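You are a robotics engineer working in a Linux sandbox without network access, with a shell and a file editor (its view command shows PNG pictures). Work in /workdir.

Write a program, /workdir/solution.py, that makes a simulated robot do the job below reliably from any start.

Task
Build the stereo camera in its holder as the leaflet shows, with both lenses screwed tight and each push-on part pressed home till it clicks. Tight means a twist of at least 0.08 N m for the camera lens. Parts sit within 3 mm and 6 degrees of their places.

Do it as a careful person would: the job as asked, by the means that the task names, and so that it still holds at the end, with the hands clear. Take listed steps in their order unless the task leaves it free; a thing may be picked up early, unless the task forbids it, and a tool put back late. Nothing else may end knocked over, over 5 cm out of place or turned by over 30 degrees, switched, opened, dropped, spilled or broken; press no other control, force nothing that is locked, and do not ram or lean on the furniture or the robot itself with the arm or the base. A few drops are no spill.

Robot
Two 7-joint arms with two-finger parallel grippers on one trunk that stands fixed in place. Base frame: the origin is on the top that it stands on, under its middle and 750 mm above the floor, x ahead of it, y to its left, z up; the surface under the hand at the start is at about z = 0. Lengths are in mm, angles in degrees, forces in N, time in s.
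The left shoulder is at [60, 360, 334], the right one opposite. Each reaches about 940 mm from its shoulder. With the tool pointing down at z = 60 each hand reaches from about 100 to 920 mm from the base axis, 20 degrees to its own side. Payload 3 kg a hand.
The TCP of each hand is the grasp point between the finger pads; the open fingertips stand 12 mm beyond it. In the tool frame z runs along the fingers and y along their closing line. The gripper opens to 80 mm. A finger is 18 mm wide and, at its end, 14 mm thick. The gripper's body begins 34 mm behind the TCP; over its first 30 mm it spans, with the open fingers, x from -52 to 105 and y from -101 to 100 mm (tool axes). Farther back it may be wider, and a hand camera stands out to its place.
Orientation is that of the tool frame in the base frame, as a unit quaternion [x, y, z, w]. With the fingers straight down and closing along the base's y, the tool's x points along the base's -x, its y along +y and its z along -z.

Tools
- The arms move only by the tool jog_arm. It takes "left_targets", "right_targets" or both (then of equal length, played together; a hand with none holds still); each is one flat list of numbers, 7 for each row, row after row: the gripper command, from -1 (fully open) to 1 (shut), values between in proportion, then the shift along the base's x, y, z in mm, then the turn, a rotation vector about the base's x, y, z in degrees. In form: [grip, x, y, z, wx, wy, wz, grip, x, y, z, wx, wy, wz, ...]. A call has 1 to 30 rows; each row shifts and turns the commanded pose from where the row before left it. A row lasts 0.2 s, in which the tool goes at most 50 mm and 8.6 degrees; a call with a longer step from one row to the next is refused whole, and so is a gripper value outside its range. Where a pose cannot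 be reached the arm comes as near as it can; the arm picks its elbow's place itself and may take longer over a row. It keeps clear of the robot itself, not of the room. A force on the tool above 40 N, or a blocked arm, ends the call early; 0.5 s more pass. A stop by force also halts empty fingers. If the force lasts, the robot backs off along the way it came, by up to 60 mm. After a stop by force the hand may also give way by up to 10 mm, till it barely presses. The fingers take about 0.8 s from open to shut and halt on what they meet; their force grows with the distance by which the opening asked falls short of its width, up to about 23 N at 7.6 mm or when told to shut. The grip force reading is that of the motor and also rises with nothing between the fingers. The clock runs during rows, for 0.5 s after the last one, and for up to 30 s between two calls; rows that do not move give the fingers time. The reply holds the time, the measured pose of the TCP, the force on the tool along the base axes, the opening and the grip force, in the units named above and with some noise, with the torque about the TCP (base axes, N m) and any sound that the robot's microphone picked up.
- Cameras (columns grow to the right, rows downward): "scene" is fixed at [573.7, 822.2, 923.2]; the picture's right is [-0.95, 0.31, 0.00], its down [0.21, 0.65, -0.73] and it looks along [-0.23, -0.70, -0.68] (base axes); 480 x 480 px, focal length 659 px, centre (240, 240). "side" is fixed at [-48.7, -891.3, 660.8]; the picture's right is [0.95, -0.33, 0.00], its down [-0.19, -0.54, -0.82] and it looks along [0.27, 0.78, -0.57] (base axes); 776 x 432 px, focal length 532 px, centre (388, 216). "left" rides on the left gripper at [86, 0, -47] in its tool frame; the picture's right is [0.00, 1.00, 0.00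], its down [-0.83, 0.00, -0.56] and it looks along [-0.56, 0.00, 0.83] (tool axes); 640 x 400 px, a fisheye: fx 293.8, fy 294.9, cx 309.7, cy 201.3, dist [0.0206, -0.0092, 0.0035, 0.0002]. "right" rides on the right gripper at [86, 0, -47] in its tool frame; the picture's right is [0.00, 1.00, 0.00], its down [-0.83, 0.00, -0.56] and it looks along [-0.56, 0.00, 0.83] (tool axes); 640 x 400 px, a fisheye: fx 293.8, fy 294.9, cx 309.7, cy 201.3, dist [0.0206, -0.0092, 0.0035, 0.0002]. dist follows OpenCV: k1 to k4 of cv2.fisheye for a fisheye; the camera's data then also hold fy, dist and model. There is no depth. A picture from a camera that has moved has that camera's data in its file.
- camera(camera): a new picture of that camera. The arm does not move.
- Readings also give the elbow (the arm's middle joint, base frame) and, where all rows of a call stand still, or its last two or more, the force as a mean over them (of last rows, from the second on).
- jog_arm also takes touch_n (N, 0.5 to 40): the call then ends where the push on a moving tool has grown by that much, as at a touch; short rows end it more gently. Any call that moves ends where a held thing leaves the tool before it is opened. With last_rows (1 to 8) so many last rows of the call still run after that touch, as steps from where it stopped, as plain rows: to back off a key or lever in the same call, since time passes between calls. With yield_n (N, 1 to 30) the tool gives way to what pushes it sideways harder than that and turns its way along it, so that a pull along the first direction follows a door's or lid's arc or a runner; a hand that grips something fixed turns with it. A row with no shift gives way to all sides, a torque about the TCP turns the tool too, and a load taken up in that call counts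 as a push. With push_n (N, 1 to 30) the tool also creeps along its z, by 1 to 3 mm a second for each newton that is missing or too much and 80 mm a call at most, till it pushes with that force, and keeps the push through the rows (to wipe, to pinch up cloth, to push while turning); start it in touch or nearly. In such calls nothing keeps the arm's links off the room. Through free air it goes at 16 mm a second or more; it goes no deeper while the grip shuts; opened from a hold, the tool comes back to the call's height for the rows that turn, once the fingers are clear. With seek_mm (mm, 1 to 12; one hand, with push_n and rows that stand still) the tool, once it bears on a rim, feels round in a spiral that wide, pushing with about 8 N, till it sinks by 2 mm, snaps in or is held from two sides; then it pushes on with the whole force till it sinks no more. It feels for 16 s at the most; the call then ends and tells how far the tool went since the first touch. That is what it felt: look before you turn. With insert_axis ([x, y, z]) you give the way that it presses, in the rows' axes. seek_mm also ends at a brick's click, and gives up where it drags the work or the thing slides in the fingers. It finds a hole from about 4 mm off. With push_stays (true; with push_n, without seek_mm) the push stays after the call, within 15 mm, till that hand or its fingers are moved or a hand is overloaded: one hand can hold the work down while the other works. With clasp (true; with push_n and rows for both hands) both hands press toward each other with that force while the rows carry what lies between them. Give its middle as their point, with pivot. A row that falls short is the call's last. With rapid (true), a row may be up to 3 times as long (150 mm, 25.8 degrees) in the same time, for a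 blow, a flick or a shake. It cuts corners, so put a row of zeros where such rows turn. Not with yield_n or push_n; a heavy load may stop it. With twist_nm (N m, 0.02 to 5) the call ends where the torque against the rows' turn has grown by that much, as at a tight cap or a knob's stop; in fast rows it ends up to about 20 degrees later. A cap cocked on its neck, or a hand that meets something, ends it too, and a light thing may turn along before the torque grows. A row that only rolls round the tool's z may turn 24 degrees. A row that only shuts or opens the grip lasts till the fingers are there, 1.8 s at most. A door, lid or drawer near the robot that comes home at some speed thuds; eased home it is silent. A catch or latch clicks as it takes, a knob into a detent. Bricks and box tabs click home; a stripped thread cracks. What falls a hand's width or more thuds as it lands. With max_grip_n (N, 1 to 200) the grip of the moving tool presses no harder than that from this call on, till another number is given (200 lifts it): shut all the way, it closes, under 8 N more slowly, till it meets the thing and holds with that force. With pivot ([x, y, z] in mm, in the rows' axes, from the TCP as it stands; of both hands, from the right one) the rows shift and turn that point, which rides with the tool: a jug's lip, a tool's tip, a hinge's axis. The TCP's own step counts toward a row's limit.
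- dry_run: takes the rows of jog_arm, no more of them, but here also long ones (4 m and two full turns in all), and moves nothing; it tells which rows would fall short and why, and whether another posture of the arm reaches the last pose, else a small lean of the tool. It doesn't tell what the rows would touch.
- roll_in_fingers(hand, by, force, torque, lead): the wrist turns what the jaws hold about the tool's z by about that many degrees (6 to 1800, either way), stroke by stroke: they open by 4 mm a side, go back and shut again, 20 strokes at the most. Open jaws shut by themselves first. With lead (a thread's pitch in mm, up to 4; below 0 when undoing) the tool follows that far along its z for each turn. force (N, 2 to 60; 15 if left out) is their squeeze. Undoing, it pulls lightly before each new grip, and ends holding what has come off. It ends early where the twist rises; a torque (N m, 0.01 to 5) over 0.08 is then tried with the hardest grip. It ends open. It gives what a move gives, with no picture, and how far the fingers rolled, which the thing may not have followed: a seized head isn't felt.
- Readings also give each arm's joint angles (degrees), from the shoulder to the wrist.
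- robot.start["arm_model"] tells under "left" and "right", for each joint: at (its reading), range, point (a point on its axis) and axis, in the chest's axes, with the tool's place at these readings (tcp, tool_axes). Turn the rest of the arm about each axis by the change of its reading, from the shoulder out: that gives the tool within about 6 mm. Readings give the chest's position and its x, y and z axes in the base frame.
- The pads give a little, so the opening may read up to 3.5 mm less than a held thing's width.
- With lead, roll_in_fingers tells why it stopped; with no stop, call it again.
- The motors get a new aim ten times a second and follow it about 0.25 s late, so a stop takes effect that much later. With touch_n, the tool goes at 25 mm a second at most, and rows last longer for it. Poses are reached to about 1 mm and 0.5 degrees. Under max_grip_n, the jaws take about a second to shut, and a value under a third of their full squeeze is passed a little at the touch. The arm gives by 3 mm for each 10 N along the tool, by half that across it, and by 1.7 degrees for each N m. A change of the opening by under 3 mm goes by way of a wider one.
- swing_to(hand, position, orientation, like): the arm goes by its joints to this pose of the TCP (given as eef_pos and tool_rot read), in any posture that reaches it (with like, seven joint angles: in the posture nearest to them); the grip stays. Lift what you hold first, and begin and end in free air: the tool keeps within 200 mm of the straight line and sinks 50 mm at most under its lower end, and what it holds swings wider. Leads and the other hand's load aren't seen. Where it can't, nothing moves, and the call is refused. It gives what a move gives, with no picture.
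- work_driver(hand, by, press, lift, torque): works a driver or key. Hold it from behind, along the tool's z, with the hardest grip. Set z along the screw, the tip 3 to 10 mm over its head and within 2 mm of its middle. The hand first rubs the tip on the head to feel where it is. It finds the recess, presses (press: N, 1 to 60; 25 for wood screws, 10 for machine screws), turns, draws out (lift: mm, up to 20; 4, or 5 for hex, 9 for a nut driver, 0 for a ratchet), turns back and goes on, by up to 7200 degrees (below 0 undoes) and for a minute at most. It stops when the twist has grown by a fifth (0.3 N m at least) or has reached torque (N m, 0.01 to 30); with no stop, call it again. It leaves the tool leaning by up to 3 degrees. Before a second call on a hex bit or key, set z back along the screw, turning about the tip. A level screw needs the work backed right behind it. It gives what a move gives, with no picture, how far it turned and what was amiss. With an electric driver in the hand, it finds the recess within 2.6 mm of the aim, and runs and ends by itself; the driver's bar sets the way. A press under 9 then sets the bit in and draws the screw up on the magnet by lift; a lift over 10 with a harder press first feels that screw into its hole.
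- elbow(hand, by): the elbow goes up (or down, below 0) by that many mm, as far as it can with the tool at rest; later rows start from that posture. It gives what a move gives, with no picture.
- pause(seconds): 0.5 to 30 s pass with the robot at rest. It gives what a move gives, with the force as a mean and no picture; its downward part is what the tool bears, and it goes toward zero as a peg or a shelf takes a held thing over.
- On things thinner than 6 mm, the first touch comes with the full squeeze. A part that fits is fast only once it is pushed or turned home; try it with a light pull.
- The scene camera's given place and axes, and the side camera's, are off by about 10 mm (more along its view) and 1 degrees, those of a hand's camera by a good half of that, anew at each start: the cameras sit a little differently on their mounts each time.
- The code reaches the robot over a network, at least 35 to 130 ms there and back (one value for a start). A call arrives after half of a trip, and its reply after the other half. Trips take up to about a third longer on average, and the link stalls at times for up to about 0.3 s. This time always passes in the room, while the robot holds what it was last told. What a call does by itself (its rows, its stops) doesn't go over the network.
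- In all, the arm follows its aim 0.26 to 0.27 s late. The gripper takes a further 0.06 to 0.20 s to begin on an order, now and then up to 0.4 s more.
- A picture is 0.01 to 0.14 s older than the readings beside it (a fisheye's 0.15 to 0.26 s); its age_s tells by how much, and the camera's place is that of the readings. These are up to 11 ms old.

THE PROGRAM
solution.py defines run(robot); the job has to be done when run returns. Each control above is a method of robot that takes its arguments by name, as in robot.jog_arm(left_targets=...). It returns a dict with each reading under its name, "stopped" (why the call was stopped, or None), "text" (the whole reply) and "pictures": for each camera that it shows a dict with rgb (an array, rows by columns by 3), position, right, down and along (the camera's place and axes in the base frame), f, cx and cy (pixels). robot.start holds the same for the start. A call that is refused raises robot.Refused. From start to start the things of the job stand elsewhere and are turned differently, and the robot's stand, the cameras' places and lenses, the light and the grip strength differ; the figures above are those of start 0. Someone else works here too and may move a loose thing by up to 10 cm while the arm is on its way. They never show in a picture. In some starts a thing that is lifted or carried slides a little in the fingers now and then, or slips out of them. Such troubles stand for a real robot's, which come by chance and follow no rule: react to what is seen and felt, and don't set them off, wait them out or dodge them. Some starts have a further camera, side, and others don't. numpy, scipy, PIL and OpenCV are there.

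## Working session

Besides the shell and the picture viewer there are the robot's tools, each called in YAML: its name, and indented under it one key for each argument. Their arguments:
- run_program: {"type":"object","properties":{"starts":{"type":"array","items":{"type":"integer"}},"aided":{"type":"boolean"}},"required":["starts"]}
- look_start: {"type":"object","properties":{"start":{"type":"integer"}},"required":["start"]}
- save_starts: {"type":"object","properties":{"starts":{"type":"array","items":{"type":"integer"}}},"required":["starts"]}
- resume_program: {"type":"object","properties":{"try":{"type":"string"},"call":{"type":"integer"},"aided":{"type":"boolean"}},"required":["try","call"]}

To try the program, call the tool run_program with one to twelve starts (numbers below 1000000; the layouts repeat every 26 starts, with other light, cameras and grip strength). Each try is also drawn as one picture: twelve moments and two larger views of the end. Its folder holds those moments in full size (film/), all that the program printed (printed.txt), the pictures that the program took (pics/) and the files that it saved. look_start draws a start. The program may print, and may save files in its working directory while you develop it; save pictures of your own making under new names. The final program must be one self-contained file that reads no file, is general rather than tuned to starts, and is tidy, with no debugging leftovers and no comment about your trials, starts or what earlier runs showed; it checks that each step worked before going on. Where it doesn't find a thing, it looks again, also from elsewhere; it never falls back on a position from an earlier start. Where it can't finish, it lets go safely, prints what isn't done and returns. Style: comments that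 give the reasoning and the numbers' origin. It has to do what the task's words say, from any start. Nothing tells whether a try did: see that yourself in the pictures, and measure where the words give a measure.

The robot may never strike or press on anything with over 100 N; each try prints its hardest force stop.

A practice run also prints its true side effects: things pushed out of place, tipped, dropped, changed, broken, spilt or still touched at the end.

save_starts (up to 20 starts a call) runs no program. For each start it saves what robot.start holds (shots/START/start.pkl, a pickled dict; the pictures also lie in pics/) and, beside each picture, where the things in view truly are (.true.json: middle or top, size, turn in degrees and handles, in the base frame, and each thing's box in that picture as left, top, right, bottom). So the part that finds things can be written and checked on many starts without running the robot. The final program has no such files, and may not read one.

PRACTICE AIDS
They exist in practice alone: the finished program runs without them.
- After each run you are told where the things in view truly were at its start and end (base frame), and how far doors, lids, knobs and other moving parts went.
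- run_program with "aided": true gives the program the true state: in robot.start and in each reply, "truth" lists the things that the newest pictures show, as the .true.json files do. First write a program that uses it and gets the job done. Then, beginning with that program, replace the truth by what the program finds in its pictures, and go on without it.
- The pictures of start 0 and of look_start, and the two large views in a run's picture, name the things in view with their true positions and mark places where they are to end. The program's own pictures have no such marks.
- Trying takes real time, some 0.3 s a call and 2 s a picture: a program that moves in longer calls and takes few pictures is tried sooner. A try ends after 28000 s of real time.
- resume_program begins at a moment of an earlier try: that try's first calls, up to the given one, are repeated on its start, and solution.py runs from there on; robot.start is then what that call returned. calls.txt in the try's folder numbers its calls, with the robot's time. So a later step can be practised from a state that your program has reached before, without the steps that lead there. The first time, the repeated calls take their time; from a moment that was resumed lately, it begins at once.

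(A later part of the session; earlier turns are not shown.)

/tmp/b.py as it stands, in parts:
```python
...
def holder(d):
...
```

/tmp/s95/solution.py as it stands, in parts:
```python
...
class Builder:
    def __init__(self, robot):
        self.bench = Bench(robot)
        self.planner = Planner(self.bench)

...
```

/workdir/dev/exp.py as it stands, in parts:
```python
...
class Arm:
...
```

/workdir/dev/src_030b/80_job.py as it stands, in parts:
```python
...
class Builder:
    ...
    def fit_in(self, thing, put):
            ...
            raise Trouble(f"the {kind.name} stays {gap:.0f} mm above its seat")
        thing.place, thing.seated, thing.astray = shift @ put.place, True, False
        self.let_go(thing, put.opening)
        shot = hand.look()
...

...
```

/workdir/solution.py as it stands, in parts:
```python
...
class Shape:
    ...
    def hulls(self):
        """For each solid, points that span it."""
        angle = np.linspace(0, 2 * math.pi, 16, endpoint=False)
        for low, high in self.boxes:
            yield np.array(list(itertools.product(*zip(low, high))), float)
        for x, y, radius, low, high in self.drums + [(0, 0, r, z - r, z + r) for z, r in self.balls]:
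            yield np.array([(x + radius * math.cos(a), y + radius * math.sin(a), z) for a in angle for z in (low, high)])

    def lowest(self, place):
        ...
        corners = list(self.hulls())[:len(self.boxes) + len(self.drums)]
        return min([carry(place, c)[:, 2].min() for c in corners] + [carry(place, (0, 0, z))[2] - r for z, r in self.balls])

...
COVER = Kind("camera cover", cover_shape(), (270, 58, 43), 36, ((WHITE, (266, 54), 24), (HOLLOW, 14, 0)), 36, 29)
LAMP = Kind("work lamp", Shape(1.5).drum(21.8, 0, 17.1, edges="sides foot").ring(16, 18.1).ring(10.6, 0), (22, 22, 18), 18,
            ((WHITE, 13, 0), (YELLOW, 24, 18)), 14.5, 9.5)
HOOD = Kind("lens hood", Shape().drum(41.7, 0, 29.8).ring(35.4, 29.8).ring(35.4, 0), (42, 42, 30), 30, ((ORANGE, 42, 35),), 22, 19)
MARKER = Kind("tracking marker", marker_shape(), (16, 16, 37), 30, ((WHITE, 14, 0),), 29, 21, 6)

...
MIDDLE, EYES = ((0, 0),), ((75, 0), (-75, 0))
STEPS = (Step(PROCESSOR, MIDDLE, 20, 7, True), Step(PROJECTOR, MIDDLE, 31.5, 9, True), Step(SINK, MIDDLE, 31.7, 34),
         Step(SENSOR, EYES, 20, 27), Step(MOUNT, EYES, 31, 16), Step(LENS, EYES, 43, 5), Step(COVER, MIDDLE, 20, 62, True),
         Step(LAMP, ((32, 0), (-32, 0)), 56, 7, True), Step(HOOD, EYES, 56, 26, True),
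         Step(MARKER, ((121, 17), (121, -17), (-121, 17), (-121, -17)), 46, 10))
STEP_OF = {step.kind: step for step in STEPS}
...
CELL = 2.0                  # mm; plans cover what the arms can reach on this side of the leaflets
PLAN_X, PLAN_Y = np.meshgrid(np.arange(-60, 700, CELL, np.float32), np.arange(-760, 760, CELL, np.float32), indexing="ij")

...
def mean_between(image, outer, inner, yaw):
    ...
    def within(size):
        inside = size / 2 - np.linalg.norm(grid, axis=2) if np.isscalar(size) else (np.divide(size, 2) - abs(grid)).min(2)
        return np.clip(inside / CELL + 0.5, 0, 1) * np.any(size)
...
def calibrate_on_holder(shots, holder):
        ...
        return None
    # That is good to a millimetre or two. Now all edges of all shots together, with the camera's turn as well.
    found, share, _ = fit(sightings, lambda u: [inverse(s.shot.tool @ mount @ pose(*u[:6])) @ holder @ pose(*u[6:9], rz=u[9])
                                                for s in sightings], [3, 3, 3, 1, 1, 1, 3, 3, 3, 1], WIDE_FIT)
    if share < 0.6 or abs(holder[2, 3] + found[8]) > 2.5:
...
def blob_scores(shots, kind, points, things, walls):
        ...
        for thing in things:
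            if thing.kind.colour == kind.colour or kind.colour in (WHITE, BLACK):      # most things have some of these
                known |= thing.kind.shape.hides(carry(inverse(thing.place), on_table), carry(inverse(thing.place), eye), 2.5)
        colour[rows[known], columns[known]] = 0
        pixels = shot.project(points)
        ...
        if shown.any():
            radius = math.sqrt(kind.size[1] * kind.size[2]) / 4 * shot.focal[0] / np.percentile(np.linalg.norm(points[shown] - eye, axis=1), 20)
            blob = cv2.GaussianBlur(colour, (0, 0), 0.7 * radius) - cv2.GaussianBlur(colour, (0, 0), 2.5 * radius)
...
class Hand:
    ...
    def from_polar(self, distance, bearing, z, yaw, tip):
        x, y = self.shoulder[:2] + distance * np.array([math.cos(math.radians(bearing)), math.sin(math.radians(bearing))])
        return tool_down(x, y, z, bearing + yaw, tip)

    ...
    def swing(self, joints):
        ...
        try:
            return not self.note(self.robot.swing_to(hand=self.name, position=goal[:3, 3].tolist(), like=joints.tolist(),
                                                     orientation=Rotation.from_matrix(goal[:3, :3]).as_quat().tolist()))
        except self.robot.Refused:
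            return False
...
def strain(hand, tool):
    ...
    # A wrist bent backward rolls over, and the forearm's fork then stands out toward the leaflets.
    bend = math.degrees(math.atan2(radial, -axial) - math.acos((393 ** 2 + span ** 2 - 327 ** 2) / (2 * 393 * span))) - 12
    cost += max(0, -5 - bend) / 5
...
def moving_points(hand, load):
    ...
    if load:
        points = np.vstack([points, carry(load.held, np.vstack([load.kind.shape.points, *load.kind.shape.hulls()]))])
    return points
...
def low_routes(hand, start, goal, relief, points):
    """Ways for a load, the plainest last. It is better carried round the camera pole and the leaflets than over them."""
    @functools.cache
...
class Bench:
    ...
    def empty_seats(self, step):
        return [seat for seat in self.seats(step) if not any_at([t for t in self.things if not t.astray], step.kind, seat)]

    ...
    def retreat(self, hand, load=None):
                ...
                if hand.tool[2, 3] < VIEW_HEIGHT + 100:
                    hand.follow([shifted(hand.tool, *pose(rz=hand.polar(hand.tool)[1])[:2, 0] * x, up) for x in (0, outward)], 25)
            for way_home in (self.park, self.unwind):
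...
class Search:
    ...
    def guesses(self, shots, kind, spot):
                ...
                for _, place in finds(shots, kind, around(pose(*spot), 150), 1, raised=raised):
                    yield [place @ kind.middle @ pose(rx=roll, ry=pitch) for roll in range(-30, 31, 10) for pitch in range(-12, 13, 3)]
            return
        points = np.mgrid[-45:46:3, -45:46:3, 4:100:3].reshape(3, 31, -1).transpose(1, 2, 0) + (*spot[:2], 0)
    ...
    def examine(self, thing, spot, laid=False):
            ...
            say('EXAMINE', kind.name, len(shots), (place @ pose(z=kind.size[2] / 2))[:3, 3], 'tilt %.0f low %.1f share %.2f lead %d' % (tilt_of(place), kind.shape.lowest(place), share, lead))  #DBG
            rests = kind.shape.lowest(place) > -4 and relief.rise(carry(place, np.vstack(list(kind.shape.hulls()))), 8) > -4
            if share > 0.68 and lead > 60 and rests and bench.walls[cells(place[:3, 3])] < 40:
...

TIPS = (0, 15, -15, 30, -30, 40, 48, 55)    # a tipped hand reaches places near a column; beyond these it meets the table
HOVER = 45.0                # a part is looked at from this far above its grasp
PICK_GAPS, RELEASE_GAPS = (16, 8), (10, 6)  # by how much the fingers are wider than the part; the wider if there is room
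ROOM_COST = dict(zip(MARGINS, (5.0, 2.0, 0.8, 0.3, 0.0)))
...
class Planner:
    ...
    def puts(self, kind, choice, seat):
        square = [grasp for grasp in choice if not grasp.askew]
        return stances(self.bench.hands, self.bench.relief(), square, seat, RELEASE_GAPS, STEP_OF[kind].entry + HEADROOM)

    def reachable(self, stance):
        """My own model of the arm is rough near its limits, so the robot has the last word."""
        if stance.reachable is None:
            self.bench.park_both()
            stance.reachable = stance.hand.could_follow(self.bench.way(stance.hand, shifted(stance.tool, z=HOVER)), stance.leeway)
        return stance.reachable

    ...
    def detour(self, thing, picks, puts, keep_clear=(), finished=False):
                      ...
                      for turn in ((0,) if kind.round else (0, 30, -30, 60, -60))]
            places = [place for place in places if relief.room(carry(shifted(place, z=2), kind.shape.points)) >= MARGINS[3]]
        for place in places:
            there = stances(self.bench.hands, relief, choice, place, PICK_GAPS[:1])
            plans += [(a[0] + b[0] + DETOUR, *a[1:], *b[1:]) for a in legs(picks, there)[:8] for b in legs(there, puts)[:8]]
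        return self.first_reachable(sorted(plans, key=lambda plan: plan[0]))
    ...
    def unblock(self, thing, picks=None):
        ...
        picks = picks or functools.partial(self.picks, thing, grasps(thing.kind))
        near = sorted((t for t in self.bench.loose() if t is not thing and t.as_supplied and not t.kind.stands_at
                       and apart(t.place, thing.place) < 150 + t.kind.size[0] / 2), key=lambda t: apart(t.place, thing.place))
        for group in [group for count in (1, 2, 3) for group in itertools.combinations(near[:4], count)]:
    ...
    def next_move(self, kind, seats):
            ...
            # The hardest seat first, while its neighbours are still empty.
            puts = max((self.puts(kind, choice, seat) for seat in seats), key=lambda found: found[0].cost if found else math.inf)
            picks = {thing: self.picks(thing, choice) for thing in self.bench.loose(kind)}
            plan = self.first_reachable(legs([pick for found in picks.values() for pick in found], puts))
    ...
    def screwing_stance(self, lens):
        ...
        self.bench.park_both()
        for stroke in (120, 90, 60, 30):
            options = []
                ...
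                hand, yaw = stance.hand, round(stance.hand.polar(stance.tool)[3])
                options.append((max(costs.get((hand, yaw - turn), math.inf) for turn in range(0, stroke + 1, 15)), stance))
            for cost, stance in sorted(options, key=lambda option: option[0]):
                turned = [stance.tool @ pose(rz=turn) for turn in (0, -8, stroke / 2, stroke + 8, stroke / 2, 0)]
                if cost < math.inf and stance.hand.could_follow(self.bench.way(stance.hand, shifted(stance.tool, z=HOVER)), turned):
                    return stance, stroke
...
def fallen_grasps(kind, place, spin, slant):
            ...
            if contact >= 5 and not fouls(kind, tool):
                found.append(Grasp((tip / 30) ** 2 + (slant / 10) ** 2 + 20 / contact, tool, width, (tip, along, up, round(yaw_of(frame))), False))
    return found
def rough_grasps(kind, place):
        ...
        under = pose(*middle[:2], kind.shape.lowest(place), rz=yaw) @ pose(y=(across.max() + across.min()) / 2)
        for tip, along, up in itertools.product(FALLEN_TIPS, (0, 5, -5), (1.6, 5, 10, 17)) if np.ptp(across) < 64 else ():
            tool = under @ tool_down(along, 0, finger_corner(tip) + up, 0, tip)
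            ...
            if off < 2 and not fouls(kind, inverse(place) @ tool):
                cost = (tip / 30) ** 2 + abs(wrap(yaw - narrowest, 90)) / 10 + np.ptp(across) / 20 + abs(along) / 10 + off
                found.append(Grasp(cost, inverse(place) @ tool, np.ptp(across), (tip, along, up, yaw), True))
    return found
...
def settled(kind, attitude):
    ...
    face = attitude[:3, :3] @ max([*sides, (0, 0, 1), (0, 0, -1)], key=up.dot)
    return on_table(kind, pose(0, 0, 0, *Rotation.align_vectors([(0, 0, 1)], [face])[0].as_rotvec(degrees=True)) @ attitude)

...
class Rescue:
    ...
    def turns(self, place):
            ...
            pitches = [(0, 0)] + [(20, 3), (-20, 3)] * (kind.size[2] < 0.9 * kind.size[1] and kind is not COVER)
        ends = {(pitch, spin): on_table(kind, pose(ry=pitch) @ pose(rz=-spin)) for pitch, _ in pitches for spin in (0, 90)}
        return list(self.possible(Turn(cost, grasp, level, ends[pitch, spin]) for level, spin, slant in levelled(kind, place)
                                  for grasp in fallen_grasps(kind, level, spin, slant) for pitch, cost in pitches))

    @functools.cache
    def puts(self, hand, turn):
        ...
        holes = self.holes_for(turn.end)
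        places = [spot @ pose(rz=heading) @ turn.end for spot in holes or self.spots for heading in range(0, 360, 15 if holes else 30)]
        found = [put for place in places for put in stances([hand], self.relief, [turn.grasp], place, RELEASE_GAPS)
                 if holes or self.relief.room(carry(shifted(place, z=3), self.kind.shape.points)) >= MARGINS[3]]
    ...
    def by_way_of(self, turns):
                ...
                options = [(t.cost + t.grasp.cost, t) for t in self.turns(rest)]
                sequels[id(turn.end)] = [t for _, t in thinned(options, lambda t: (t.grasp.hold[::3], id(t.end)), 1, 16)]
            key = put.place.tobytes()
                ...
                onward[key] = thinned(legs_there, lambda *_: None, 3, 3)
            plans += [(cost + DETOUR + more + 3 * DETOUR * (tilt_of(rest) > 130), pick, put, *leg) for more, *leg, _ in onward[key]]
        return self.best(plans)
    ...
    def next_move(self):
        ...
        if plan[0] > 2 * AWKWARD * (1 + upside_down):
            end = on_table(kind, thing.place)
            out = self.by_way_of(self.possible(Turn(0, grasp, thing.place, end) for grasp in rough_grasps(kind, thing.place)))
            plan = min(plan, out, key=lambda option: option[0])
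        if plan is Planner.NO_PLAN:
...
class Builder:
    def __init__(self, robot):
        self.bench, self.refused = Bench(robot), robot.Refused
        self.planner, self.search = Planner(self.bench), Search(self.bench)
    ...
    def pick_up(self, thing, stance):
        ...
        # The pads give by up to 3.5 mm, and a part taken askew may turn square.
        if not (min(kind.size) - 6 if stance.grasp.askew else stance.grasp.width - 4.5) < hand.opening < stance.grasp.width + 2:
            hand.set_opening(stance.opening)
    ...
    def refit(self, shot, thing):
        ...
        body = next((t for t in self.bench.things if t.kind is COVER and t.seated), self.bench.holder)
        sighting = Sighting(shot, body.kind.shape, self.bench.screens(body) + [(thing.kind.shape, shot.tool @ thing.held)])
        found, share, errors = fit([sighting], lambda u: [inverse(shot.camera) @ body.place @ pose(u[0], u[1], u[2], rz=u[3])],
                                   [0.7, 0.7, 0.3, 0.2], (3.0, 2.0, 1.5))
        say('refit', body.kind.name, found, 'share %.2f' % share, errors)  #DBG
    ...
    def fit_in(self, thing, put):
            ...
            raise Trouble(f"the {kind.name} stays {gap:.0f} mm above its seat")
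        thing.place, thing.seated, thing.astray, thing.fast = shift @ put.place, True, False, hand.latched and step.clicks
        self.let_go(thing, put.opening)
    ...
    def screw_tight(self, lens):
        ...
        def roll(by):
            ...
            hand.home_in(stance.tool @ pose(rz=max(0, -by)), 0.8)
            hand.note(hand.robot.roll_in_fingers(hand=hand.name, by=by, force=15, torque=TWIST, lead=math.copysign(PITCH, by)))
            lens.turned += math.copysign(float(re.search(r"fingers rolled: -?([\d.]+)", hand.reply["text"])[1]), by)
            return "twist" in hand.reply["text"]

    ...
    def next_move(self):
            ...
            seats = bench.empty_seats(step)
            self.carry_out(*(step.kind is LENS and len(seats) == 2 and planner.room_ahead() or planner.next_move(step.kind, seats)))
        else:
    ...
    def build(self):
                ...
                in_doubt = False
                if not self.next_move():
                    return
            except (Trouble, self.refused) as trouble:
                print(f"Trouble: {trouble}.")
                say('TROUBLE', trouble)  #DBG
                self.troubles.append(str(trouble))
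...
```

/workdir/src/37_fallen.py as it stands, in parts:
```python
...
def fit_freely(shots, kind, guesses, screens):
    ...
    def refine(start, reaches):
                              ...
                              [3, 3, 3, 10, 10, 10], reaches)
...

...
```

```bash
cd /workdir; python - <<'E'
def sub(f,a,b):
    f='src/%s.py'%f; s=open(f).read(); assert s.count(a)==1,(f,a,s.count(a)); open(f,'w').write(s.replace(a,b))
sub('20_shapes','''        angle = np.linspace(0, 2 * math.pi, 16, endpoint=False)
        for low''','''        angles = np.linspace(0, 2 * math.pi, 16, endpoint=False)
        for low''')
sub('20_shapes','''        for x, y, radius, low, high in self.drums + [(0, 0, r, z - r, z + r) for z, r in self.balls]:
            yield np.array([(x + radius * math.cos(a), y + radius * math.sin(a), z) for a in angle for z in (low, high)])''',
'''        for x, y, r, low, high in self.drums + [(0, 0, r, z - r, z + r) for z, r in self.balls]:
            yield np.array([(x + r * math.cos(a), y + r * math.sin(a), z) for a in angles for z in (low, high)])''')
sub('20_shapes','''        return min([carry(place, c)[:, 2].min() for c in corners] + [carry(place, (0, 0, z))[2] - r for z, r in self.balls])''',
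'''        balls = [carry(place, (0, 0, z))[2] - radius for z, radius in self.balls]
        return min([carry(place, c)[:, 2].min() for c in corners] + balls)

    def span(self):
        """Points that span all solids."""
        return np.vstack(list(self.hulls()))''')
sub('25_parts','''.ring(10.6, 0), (22, 22, 18), 18,
            ((WHITE''','''.ring(10.6, 0),
            (22, 22, 18), 18, ((WHITE''')
sub('25_parts','''(42, 42, 30), 30, ((ORANGE, 42, 35),), 22, 19)''','''(42, 42, 30), 30,
            ((ORANGE, 42, 35),), 22, 19)''')
sub('25_parts','''STEPS = (Step(PROCESSOR, MIDDLE, 20, 7, True), Step(PROJECTOR, MIDDLE, 31.5, 9, True), Step(SINK, MIDDLE, 31.7, 34),
         Step(SENSOR, EYES, 20, 27), Step(MOUNT, EYES, 31, 16), Step(LENS, EYES, 43, 5), Step(COVER, MIDDLE, 20, 62, True),
         Step(LAMP, ((32, 0), (-32, 0)), 56, 7, True), Step(HOOD, EYES, 56, 26, True),
''','''STEPS = (Step(PROCESSOR, MIDDLE, 20, 7, clicks=True),
         Step(PROJECTOR, MIDDLE, 31.5, 9, clicks=True),
         Step(SINK, MIDDLE, 31.7, 34),
         Step(SENSOR, EYES, 20, 27),
         Step(MOUNT, EYES, 31, 16),
         Step(LENS, EYES, 43, 5),
         Step(COVER, MIDDLE, 20, 62, clicks=True),
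         Step(LAMP, ((32, 0), (-32, 0)), 56, 7, clicks=True),
         Step(HOOD, EYES, 56, 26, clicks=True),
''')
sub('35_finding','''PLAN_X, PLAN_Y = np.meshgrid(np.arange(-60, 700, CELL, np.float32), np.arange(-760, 760, CELL, np.float32), indexing="ij")''',
'''PLAN_X, PLAN_Y = np.mgrid[-60:700:CELL, -760:760:CELL].astype(np.float32)''')
sub('35_finding','''        inside = size / 2 - np.linalg.norm(grid, axis=2) if np.isscalar(size) else (np.divide(size, 2) - abs(grid)).min(2)''',
'''        half = np.divide(size, 2)
        inside = half - np.linalg.norm(grid, axis=2) if np.isscalar(size) else (half - abs(grid)).min(2)''')
sub('35_finding','''    # That is good to a millimetre or two. Now all edges of all shots together, with the camera's turn as well.
    found, share = fit(sightings, lambda u: [inverse(s.shot.tool @ mount @ pose(*u[:6])) @ holder @ pose(*u[6:9], rz=u[9])
                                                for s in sightings], [3, 3, 3, 1, 1, 1, 3, 3, 3, 1], WIDE_FIT)''',
'''
    def seen_at(u):
        return [inverse(s.shot.tool @ mount @ pose(*u[:6])) @ holder @ pose(*u[6:9], rz=u[9]) for s in sightings]

    # That is good to a millimetre or two. Now all edges of all shots together, with the camera's turn as well.
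    found, share = fit(sightings, seen_at, [3, 3, 3, 1, 1, 1, 3, 3, 3, 1], WIDE_FIT)''')
sub('37_fallen','''            if thing.kind.colour == kind.colour or kind.colour in (WHITE, BLACK):      # most things have some of these
                known |= thing.kind.shape.hides(carry(inverse(thing.place), on_table), carry(inverse(thing.place), eye), 2.5)''',
'''            if thing.kind.colour == kind.colour or kind.colour in (WHITE, BLACK):      # most things have some of these
                to_thing = inverse(thing.place)
                known |= thing.kind.shape.hides(carry(to_thing, on_table), carry(to_thing, eye), 2.5)''')
sub('37_fallen','''            radius = math.sqrt(kind.size[1] * kind.size[2]) / 4 * shot.focal[0] / np.percentile(np.linalg.norm(points[shown] - eye, axis=1), 20)''',
'''            distance = np.percentile(np.linalg.norm(points[shown] - eye, axis=1), 20)
            radius = math.sqrt(kind.size[1] * kind.size[2]) / 4 * shot.focal[0] / distance      # in double pixels''')
sub('37_fallen','''        found, share = fit(sightings, lambda u: [inverse(shot.camera) @ start @ pose(*u) @ to_foot for shot in shots],
                              [3, 3, 3, 10, 10, 10], reaches)
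        middle = start @ pose(*found)
        return middle, share, (2 * share - 1) * sum(len(s.outline(inverse(s.shot.camera) @ middle @ to_foot)[0]) for s in sightings)''',
'''        def seen_at(u):
            return [inverse(shot.camera) @ start @ pose(*u) @ to_foot for shot in shots]

        found, share = fit(sightings, seen_at, [3, 3, 3, 10, 10, 10], reaches)
        visible = sum(len(sighting.outline(seen)[0]) for sighting, seen in zip(sightings, seen_at(found)))
        return start @ pose(*found), share, (2 * share - 1) * visible''')
sub('40_hand','''        x, y = self.shoulder[:2] + distance * np.array([math.cos(math.radians(bearing)), math.sin(math.radians(bearing))])
        return tool_down(x, y, z, bearing + yaw, tip)''','''        x, y = distance * math.cos(math.radians(bearing)), distance * math.sin(math.radians(bearing))
        return tool_down(self.shoulder[0] + x, self.shoulder[1] + y, z, bearing + yaw, tip)''')
sub('40_hand','''        try:
            return not self.note(self.robot.swing_to(hand=self.name, position=goal[:3, 3].tolist(), like=joints.tolist(),
                                                     orientation=Rotation.from_matrix(goal[:3, :3]).as_quat().tolist()))''',
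'''        position, orientation = goal[:3, 3].tolist(), Rotation.from_matrix(goal[:3, :3]).as_quat().tolist()
        try:
            return not self.note(self.robot.swing_to(hand=self.name, position=position, orientation=orientation,
                                                     like=joints.tolist()))''')
sub('60_routes','''    bend = math.degrees(math.atan2(radial, -axial) - math.acos((393 ** 2 + span ** 2 - 327 ** 2) / (2 * 393 * span))) - 12''',
'''    forearm = math.acos((393 ** 2 + span ** 2 - 327 ** 2) / (2 * 393 * span))
    bend = math.degrees(math.atan2(radial, -axial) - forearm) - 12''')
sub('60_routes','''"""Ways for a load, the plainest last. It is better carried round the camera pole and the leaflets than over them."""''',
'''"""Ways for a load, the plainest last. Round the camera pole and the leaflets is better than high over them."""''')
sub('60_routes','''np.vstack([load.kind.shape.points, *load.kind.shape.hulls()])''','''np.vstack([load.kind.shape.points, load.kind.shape.span()])''')
sub('70_survey','''        return [seat for seat in self.seats(step) if not any_at([t for t in self.things if not t.astray], step.kind, seat)]''',
'''        upright = [t for t in self.things if not t.astray]
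        return [seat for seat in self.seats(step) if not any_at(upright, step.kind, seat)]''')
sub('70_survey','''                    hand.follow([shifted(hand.tool, *pose(rz=hand.polar(hand.tool)[1])[:2, 0] * x, up) for x in (0, outward)], 25)''',
'''                    along_arm = pose(rz=hand.polar(hand.tool)[1])[:2, 0]
                    hand.follow([shifted(hand.tool, z=up), shifted(hand.tool, *outward * along_arm, up)], 25)''')
sub('72_search','''                    yield [place @ kind.middle @ pose(rx=roll, ry=pitch) for roll in range(-30, 31, 10) for pitch in range(-12, 13, 3)]''',
'''                    yield [place @ kind.middle @ pose(rx=roll, ry=pitch)
                           for roll in range(-30, 31, 10) for pitch in range(-12, 13, 3)]''')
sub('72_search','''relief.rise(carry(place, np.vstack(list(kind.shape.hulls()))), 8) > -4''','''relief.rise(carry(place, kind.shape.span()), 8) > -4''')
sub('77_rescue','''np.vstack(list(kind.shape.hulls()))''','''kind.shape.span()''')
sub('75_plan','''# a tipped hand reaches places near a column; beyond these it meets the table''','''# a tipped hand reaches in near a column; any more and it meets the table''')
sub('75_plan','''# by how much the fingers are wider than the part; the wider if there is room''','''# the opening less the part's width; the wider one if there is room''')
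sub('75_plan','''        square = [grasp for grasp in choice if not grasp.askew]
        return stances(self.bench.hands, self.bench.relief(), square, seat, RELEASE_GAPS, STEP_OF[kind].entry + HEADROOM)''',
'''        square, hover = [grasp for grasp in choice if not grasp.askew], STEP_OF[kind].entry + HEADROOM
        return stances(self.bench.hands, self.bench.relief(), square, seat, RELEASE_GAPS, hover)''')
sub('75_plan','''            stance.reachable = stance.hand.could_follow(self.bench.way(stance.hand, shifted(stance.tool, z=HOVER)), stance.leeway)
        return stance.reachable''','''            stance.reachable = self.could_go(stance, stance.leeway)
        return stance.reachable''')
sub('75_plan','''    def reachable(self, stance):
        """My own model of the arm is rough near its limits, so the robot has the last word."""
        if stance.reachable is None:
            self.bench.park_both()
''','''    def could_go(self, stance, then):
        """Whether the hand gets from its rest to a stance, and on through the poses in `then`.
        The model in `strain` is rough near the arm's limits, so the robot has the last word."""
        self.bench.park_both()
        return stance.hand.could_follow(self.bench.way(stance.hand, shifted(stance.tool, z=HOVER)), then)

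    def reachable(self, stance):
        if stance.reachable is None:
''')
sub('75_plan','''        self.bench.park_both()
        for stroke in (120''','''        for stroke in (120''')
sub('75_plan','''                options.append((max(costs.get((hand, yaw - turn), math.inf) for turn in range(0, stroke + 1, 15)), stance))''',
'''                on_the_way = [costs.get((hand, yaw - turn), math.inf) for turn in range(0, stroke + 1, 15)]
                options.append((max(on_the_way), stance))''')
sub('75_plan','''stance.hand.could_follow(self.bench.way(stance.hand, shifted(stance.tool, z=HOVER)), turned):''','''self.could_go(stance, turned):''')
sub('75_plan','''            places = [place for place in places if relief.room(carry(shifted(place, z=2), kind.shape.points)) >= MARGINS[3]]''',
'''            places = [p for p in places if relief.room(carry(shifted(p, z=2), kind.shape.points)) >= MARGINS[3]]''')
sub('75_plan','''            plans += [(a[0] + b[0] + DETOUR, *a[1:], *b[1:]) for a in legs(picks, there)[:8] for b in legs(there, puts)[:8]]''',
'''            plans += [(first[0] + second[0] + DETOUR, *first[1:], *second[1:])
                      for first, second in itertools.product(legs(picks, there)[:8], legs(there, puts)[:8])]''')
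sub('75_plan','''        near = sorted((t for t in self.bench.loose() if t is not thing and t.as_supplied and not t.kind.stands_at
                       and apart(t.place, thing.place) < 150 + t.kind.size[0] / 2), key=lambda t: apart(t.place, thing.place))''',
'''        near = [t for t in self.bench.loose() if t is not thing and t.as_supplied and not t.kind.stands_at
                and apart(t.place, thing.place) < 150 + t.kind.size[0] / 2]
        near.sort(key=lambda t: apart(t.place, thing.place))''')
sub('75_plan','''            puts = max((self.puts(kind, choice, seat) for seat in seats), key=lambda found: found[0].cost if found else math.inf)''',
'''            puts = max((self.puts(kind, choice, seat) for seat in seats),
                       key=lambda found: found[0].cost if found else math.inf)''')
sub('77_rescue','''                found.append(Grasp((tip / 30) ** 2 + (slant / 10) ** 2 + 20 / contact, tool, width, (tip, along, up, round(yaw_of(frame))), False))''',
'''                cost = (tip / 30) ** 2 + (slant / 10) ** 2 + 20 / contact
                found.append(Grasp(cost, tool, width, (tip, along, up, round(yaw_of(frame))), False))''')
sub('77_rescue','''        for tip, along, up in itertools.product(FALLEN_TIPS, (0, 5, -5), (1.6, 5, 10, 17)) if np.ptp(across) < 64 else ():''',
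'''        width, skew = np.ptp(across), abs(wrap(yaw - narrowest, 90))
        for tip, along, up in itertools.product(FALLEN_TIPS, (0, 5, -5), (1.6, 5, 10, 17)) if width < 64 else ():''')
sub('77_rescue','''                cost = (tip / 30) ** 2 + abs(wrap(yaw - narrowest, 90)) / 10 + np.ptp(across) / 20 + abs(along) / 10 + off
                found.append(Grasp(cost, inverse(place) @ tool, np.ptp(across), (tip''','''                cost = (tip / 30) ** 2 + skew / 10 + width / 20 + abs(along) / 10 + off
                found.append(Grasp(cost, inverse(place) @ tool, width, (tip''')
sub('77_rescue','''    return on_table(kind, pose(0, 0, 0, *Rotation.align_vectors([(0, 0, 1)], [face])[0].as_rotvec(degrees=True)) @ attitude)''',
'''    topple = Rotation.align_vectors([(0, 0, 1)], [face])[0].as_rotvec(degrees=True)
    return on_table(kind, pose(0, 0, 0, *topple) @ attitude)''')
sub('77_rescue','''        ends = {(pitch, spin): on_table(kind, pose(ry=pitch) @ pose(rz=-spin)) for pitch, _ in pitches for spin in (0, 90)}
        return list(self.possible(Turn(cost, grasp, level, ends[pitch, spin]) for level, spin, slant in levelled(kind, place)
''','''        ends = {(pitch, spin): on_table(kind, pose(ry=pitch) @ pose(rz=-spin))
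                for pitch, _ in pitches for spin in (0, 90)}
        return list(self.possible(Turn(cost, grasp, level, ends[pitch, spin])
                                  for level, spin, slant in levelled(kind, place)
''')
sub('77_rescue','''        places = [spot @ pose(rz=heading) @ turn.end for spot in holes or self.spots for heading in range(0, 360, 15 if holes else 30)]''',
'''        places = [spot @ pose(rz=heading) @ turn.end
                  for spot in holes or self.spots for heading in range(0, 360, 15 if holes else 30)]''')
sub('77_rescue','''                sequels[id(turn.end)] = [t for _, t in thinned(options, lambda t: (t.grasp.hold[::3], id(t.end)), 1, 16)]''',
'''                options = thinned(options, lambda t: (t.grasp.hold[::3], id(t.end)), 1, 16)
                sequels[id(turn.end)] = [t for _, t in options]''')
sub('77_rescue','''            plans += [(cost + DETOUR + more + 3 * DETOUR * (tilt_of(rest) > 130), pick, put, *leg) for more, *leg, _ in onward[key]]''',
'''            cost += DETOUR * (4 if tilt_of(rest) > 130 else 1)      # what stays upside down has gained little
            plans += [(cost + more, pick, put, *leg) for more, *leg, _ in onward[key]]''')
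sub('77_rescue','''            end = on_table(kind, thing.place)
            out = self.by_way_of(self.possible(Turn(0, grasp, thing.place, end) for grasp in rough_grasps(kind, thing.place)))
            plan = min(plan, out, key=lambda option: option[0])''','''            end = on_table(kind, thing.place)
            as_it_lies = [Turn(0, grasp, thing.place, end) for grasp in rough_grasps(kind, thing.place)]
            plan = min(plan, self.by_way_of(self.possible(as_it_lies)), key=lambda option: option[0])''')
sub('80_job','''        if not (min(kind.size) - 6 if stance.grasp.askew else stance.grasp.width - 4.5) < hand.opening < stance.grasp.width + 2:''',
'''        least = min(kind.size) - 6 if stance.grasp.askew else stance.grasp.width - 4.5
        if not least < hand.opening < stance.grasp.width + 2:''')
sub('80_job','''        sighting = Sighting(shot, body.kind.shape, self.bench.screens(body) + [(thing.kind.shape, shot.tool @ thing.held)])
        found, share = fit([sighting], lambda u: [inverse(shot.camera) @ body.place @ pose(u[0], u[1], u[2], rz=u[3])],
''','''        screens = self.bench.screens(body) + [(thing.kind.shape, shot.tool @ thing.held)]
        found, share = fit([Sighting(shot, body.kind.shape, screens)],
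                           lambda u: [inverse(shot.camera) @ body.place @ pose(u[0], u[1], u[2], rz=u[3])],
''')
sub('80_job','''        thing.place, thing.seated, thing.astray, thing.fast = shift @ put.place, True, False, hand.latched and step.clicks''',
'''        thing.place, thing.seated, thing.astray = shift @ put.place, True, False
        thing.fast = hand.latched and step.clicks''')
sub('80_job','''            hand.note(hand.robot.roll_in_fingers(hand=hand.name, by=by, force=15, torque=TWIST, lead=math.copysign(PITCH, by)))
            lens.turned += math.copysign(float(re.search(r"fingers rolled: -?([\\d.]+)", hand.reply["text"])[1]), by)
            return "twist" in hand.reply["text"]''','''            lead = math.copysign(PITCH, by)
            hand.note(hand.robot.roll_in_fingers(hand=hand.name, by=by, force=15, torque=TWIST, lead=lead))
            lens.turned += math.copysign(float(re.search(r"fingers rolled: -?([\\d.]+)", hand.reply["text"])[1]), by)
            return "twist" in hand.reply["text"]''')
sub('80_job','''            self.carry_out(*(step.kind is LENS and len(seats) == 2 and planner.room_ahead() or planner.next_move(step.kind, seats)))''',
'''            # With the lenses the camera grows tall, so whatever it would shut in is moved before the first of them.
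            early = planner.room_ahead() if step.kind is LENS and len(seats) == 2 else None
            self.carry_out(*(early or planner.next_move(step.kind, seats)))''')
E
cat src/[0-8]*.py | grep -v '#DBG' | awk 'length($0)>120' | cut -c1-170
cat > src/00_head.txt <<'E'
"""Builds the stereo camera in its holder, in the leaflet's order.

Both hand cameras look the bench over from high up and are calibrated on the holder. Parts are found by
their colours and placed exactly by fitting the edges of their shapes. For each part the planner chooses
a hand and a grasp that have room both where it lies and at its seat, if need be by way of a spare place.
Parts are lowered by touch, push-on parts are pressed till their click is heard, and the lenses are turned
till the twist rises. Every step is checked. After any trouble the hands are freed and the bench is looked
over again, and a part that has fallen is sought and stood up.
"""

E
cat > dev/final.sh <<'E'
#!/bin/bash
cd /workdir; { cat src/00_head.txt; for f in src/[0-8]*.py; do grep -v '#DBG' $f; echo; echo; done; printf 'def run(robot):\n    Builder(robot).build()\n'; } > solution.py; python -c "import solution"; grep -n 'say(\|fmt(' solution.py; wc solution.py
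E
chmod +x dev/final.sh; dev/final.sh; python - <<'E'
import numpy as np, solution as S
X,Y=np.meshgrid(np.arange(-60,700,2.,np.float32),np.arange(-760,760,2.,np.float32),indexing='ij'); print((X==S.PLAN_X).all(),(Y==S.PLAN_Y).all(),S.PLAN_X.dtype,S.PLAN_X.flags.c_contiguous)
import ast,builtins,symtable
src=open('solution.py').read(); t=symtable.symtable(src,'s','exec'); used=set()
def walk(t,path):
    for s in t.get_symbols():
        if s.is_referenced() and s.is_global():
            used.add(s.get_name())
            if not hasattr(S,s.get_name()) and not hasattr(builtins,s.get_name()): print('UNDEF',path,s.get_name())
    if t.get_type()=='function':
        free=set()
        def fr(c):
            for k in c.get_children():
                free.update(x.get_name() for x in k.get_symbols() if x.is_free()); fr(k)
        fr(t)
        for s in t.get_symbols():
            if s.is_local() and not s.is_referenced() and s.get_name() not in free and s.get_name() not in ('_','self','.0'): print('unused',path,s.get_name())
    for c in t.get_children(): walk(c,path+'.'+c.get_name())
walk(t,'')
print([n for n in vars(S) if n not in used and not n.startswith('__')])
tree=ast.parse(src); loads={n.attr for n in ast.walk(tree) if isinstance(n,ast.Attribute) and isinstance(n.ctx,ast.Load)}
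for c in tree.body:
    if isinstance(c,ast.ClassDef):
        for n in c.body:
            name=n.name if isinstance(n,ast.FunctionDef) else n.target.id if isinstance(n,ast.AnnAssign) else None
            if name and name not in loads and name!='__init__': print('unused attr',c.name,name)
print({n.attr for n in ast.walk(tree) if isinstance(n,ast.Attribute) and isinstance(n.ctx,ast.Store)}-loads)
E
```

```text
  2314  15468 123642 solution.py
True True float32 True
UNDEF  step
UNDEF  radius
UNDEF  count
UNDEF  angle
unused .Shape.frame length
unused .Shape.frame width
unused .Shape.frame z
unused .Shape.frame x
unused .Shape.frame y
unused .Shape.hulls x
unused .Shape.hulls y
unused .Shape.hulls r
unused .Shape.lowest place
unused .colour_spots tints
unused .settle screens
unused .settle shifts
unused .settle.lambda u
unused .slide_lengthwise kind
unused .slide_lengthwise.agreement x
unused .calibrate_on_holder.seen_at u
unused .fit_freely screens
unused .fit_freely.refine.seen_at u
unused .skin spacing
unused .low_routes plain_cost
unused .joint_routes relief
unused .joint_routes points
unused .Bench.empty_seats upright
unused .Bench.loose kinds
unused .Bench.relief finished
unused .Bench.relief without
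unused .Bench.screens thing
unused .Bench.missing counted
unused .Search.guesses place
unused .Search.guesses middle
unused .stances hover
unused .stances cost
unused .Planner.detour holds
unused .Planner.screwing_stance costs
unused .Planner.screwing_stance hand
unused .Planner.screwing_stance yaw
unused .levelled level
unused .Rescue.puts hand
unused .Rescue.legs move
unused .Rescue.legs most_puts
unused .Rescue.next_move end
unused .Builder.mend_catch step
['run']
set()
```

```bash
cd /workdir; python - <<'E'
def sub(f,a,b):
    f='src/%s.py'%f; s=open(f).read(); assert s.count(a)==1,(f,a,s.count(a)); open(f,'w').write(s.replace(a,b))
sub('80_job','self.bench, self.refused = Bench(robot), robot.Refused','self.bench = Bench(robot)')
sub('80_job','''            except (Trouble, self.refused) as trouble:
                print(f"Trouble: {trouble}.")
                say('TROUBLE', trouble)  #DBG''','''            except Exception as trouble:        # a refused call or a fit that breaks down calls for the same cure
                print(f"{type(trouble).__name__}: {trouble}.")
                say('TROUBLE', trouble, '' if isinstance(trouble, Trouble) else traceback.format_exc())  #DBG''')
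sub('80_job','''        except (Trouble, self.refused) as trouble:
            print(f"The hands''','''        except Exception as trouble:
            print(f"The hands''')
sub('80_job','''                if not self.next_move():
                    return
''','''                if not self.next_move():
                    print("The stereo camera is built.")
                    return
''')
E
dev/final.sh; python - <<'E'
import ast
tree=ast.parse(open('/workdir/solution.py').read())
for f in ast.walk(tree):
    if isinstance(f,ast.FunctionDef):
        st={n.id for n in ast.walk(f) if isinstance(n,ast.Name) and isinstance(n.ctx,ast.Store)}|{a.arg for a in f.args.args}
        ld={n.id for n in ast.walk(f) if isinstance(n,ast.Name) and isinstance(n.ctx,ast.Load)}
        if st-ld-{'_','self'}: print(f.name,st-ld-{'_','self'})
E
```

```text
  2315  15484 123733 solution.py
```

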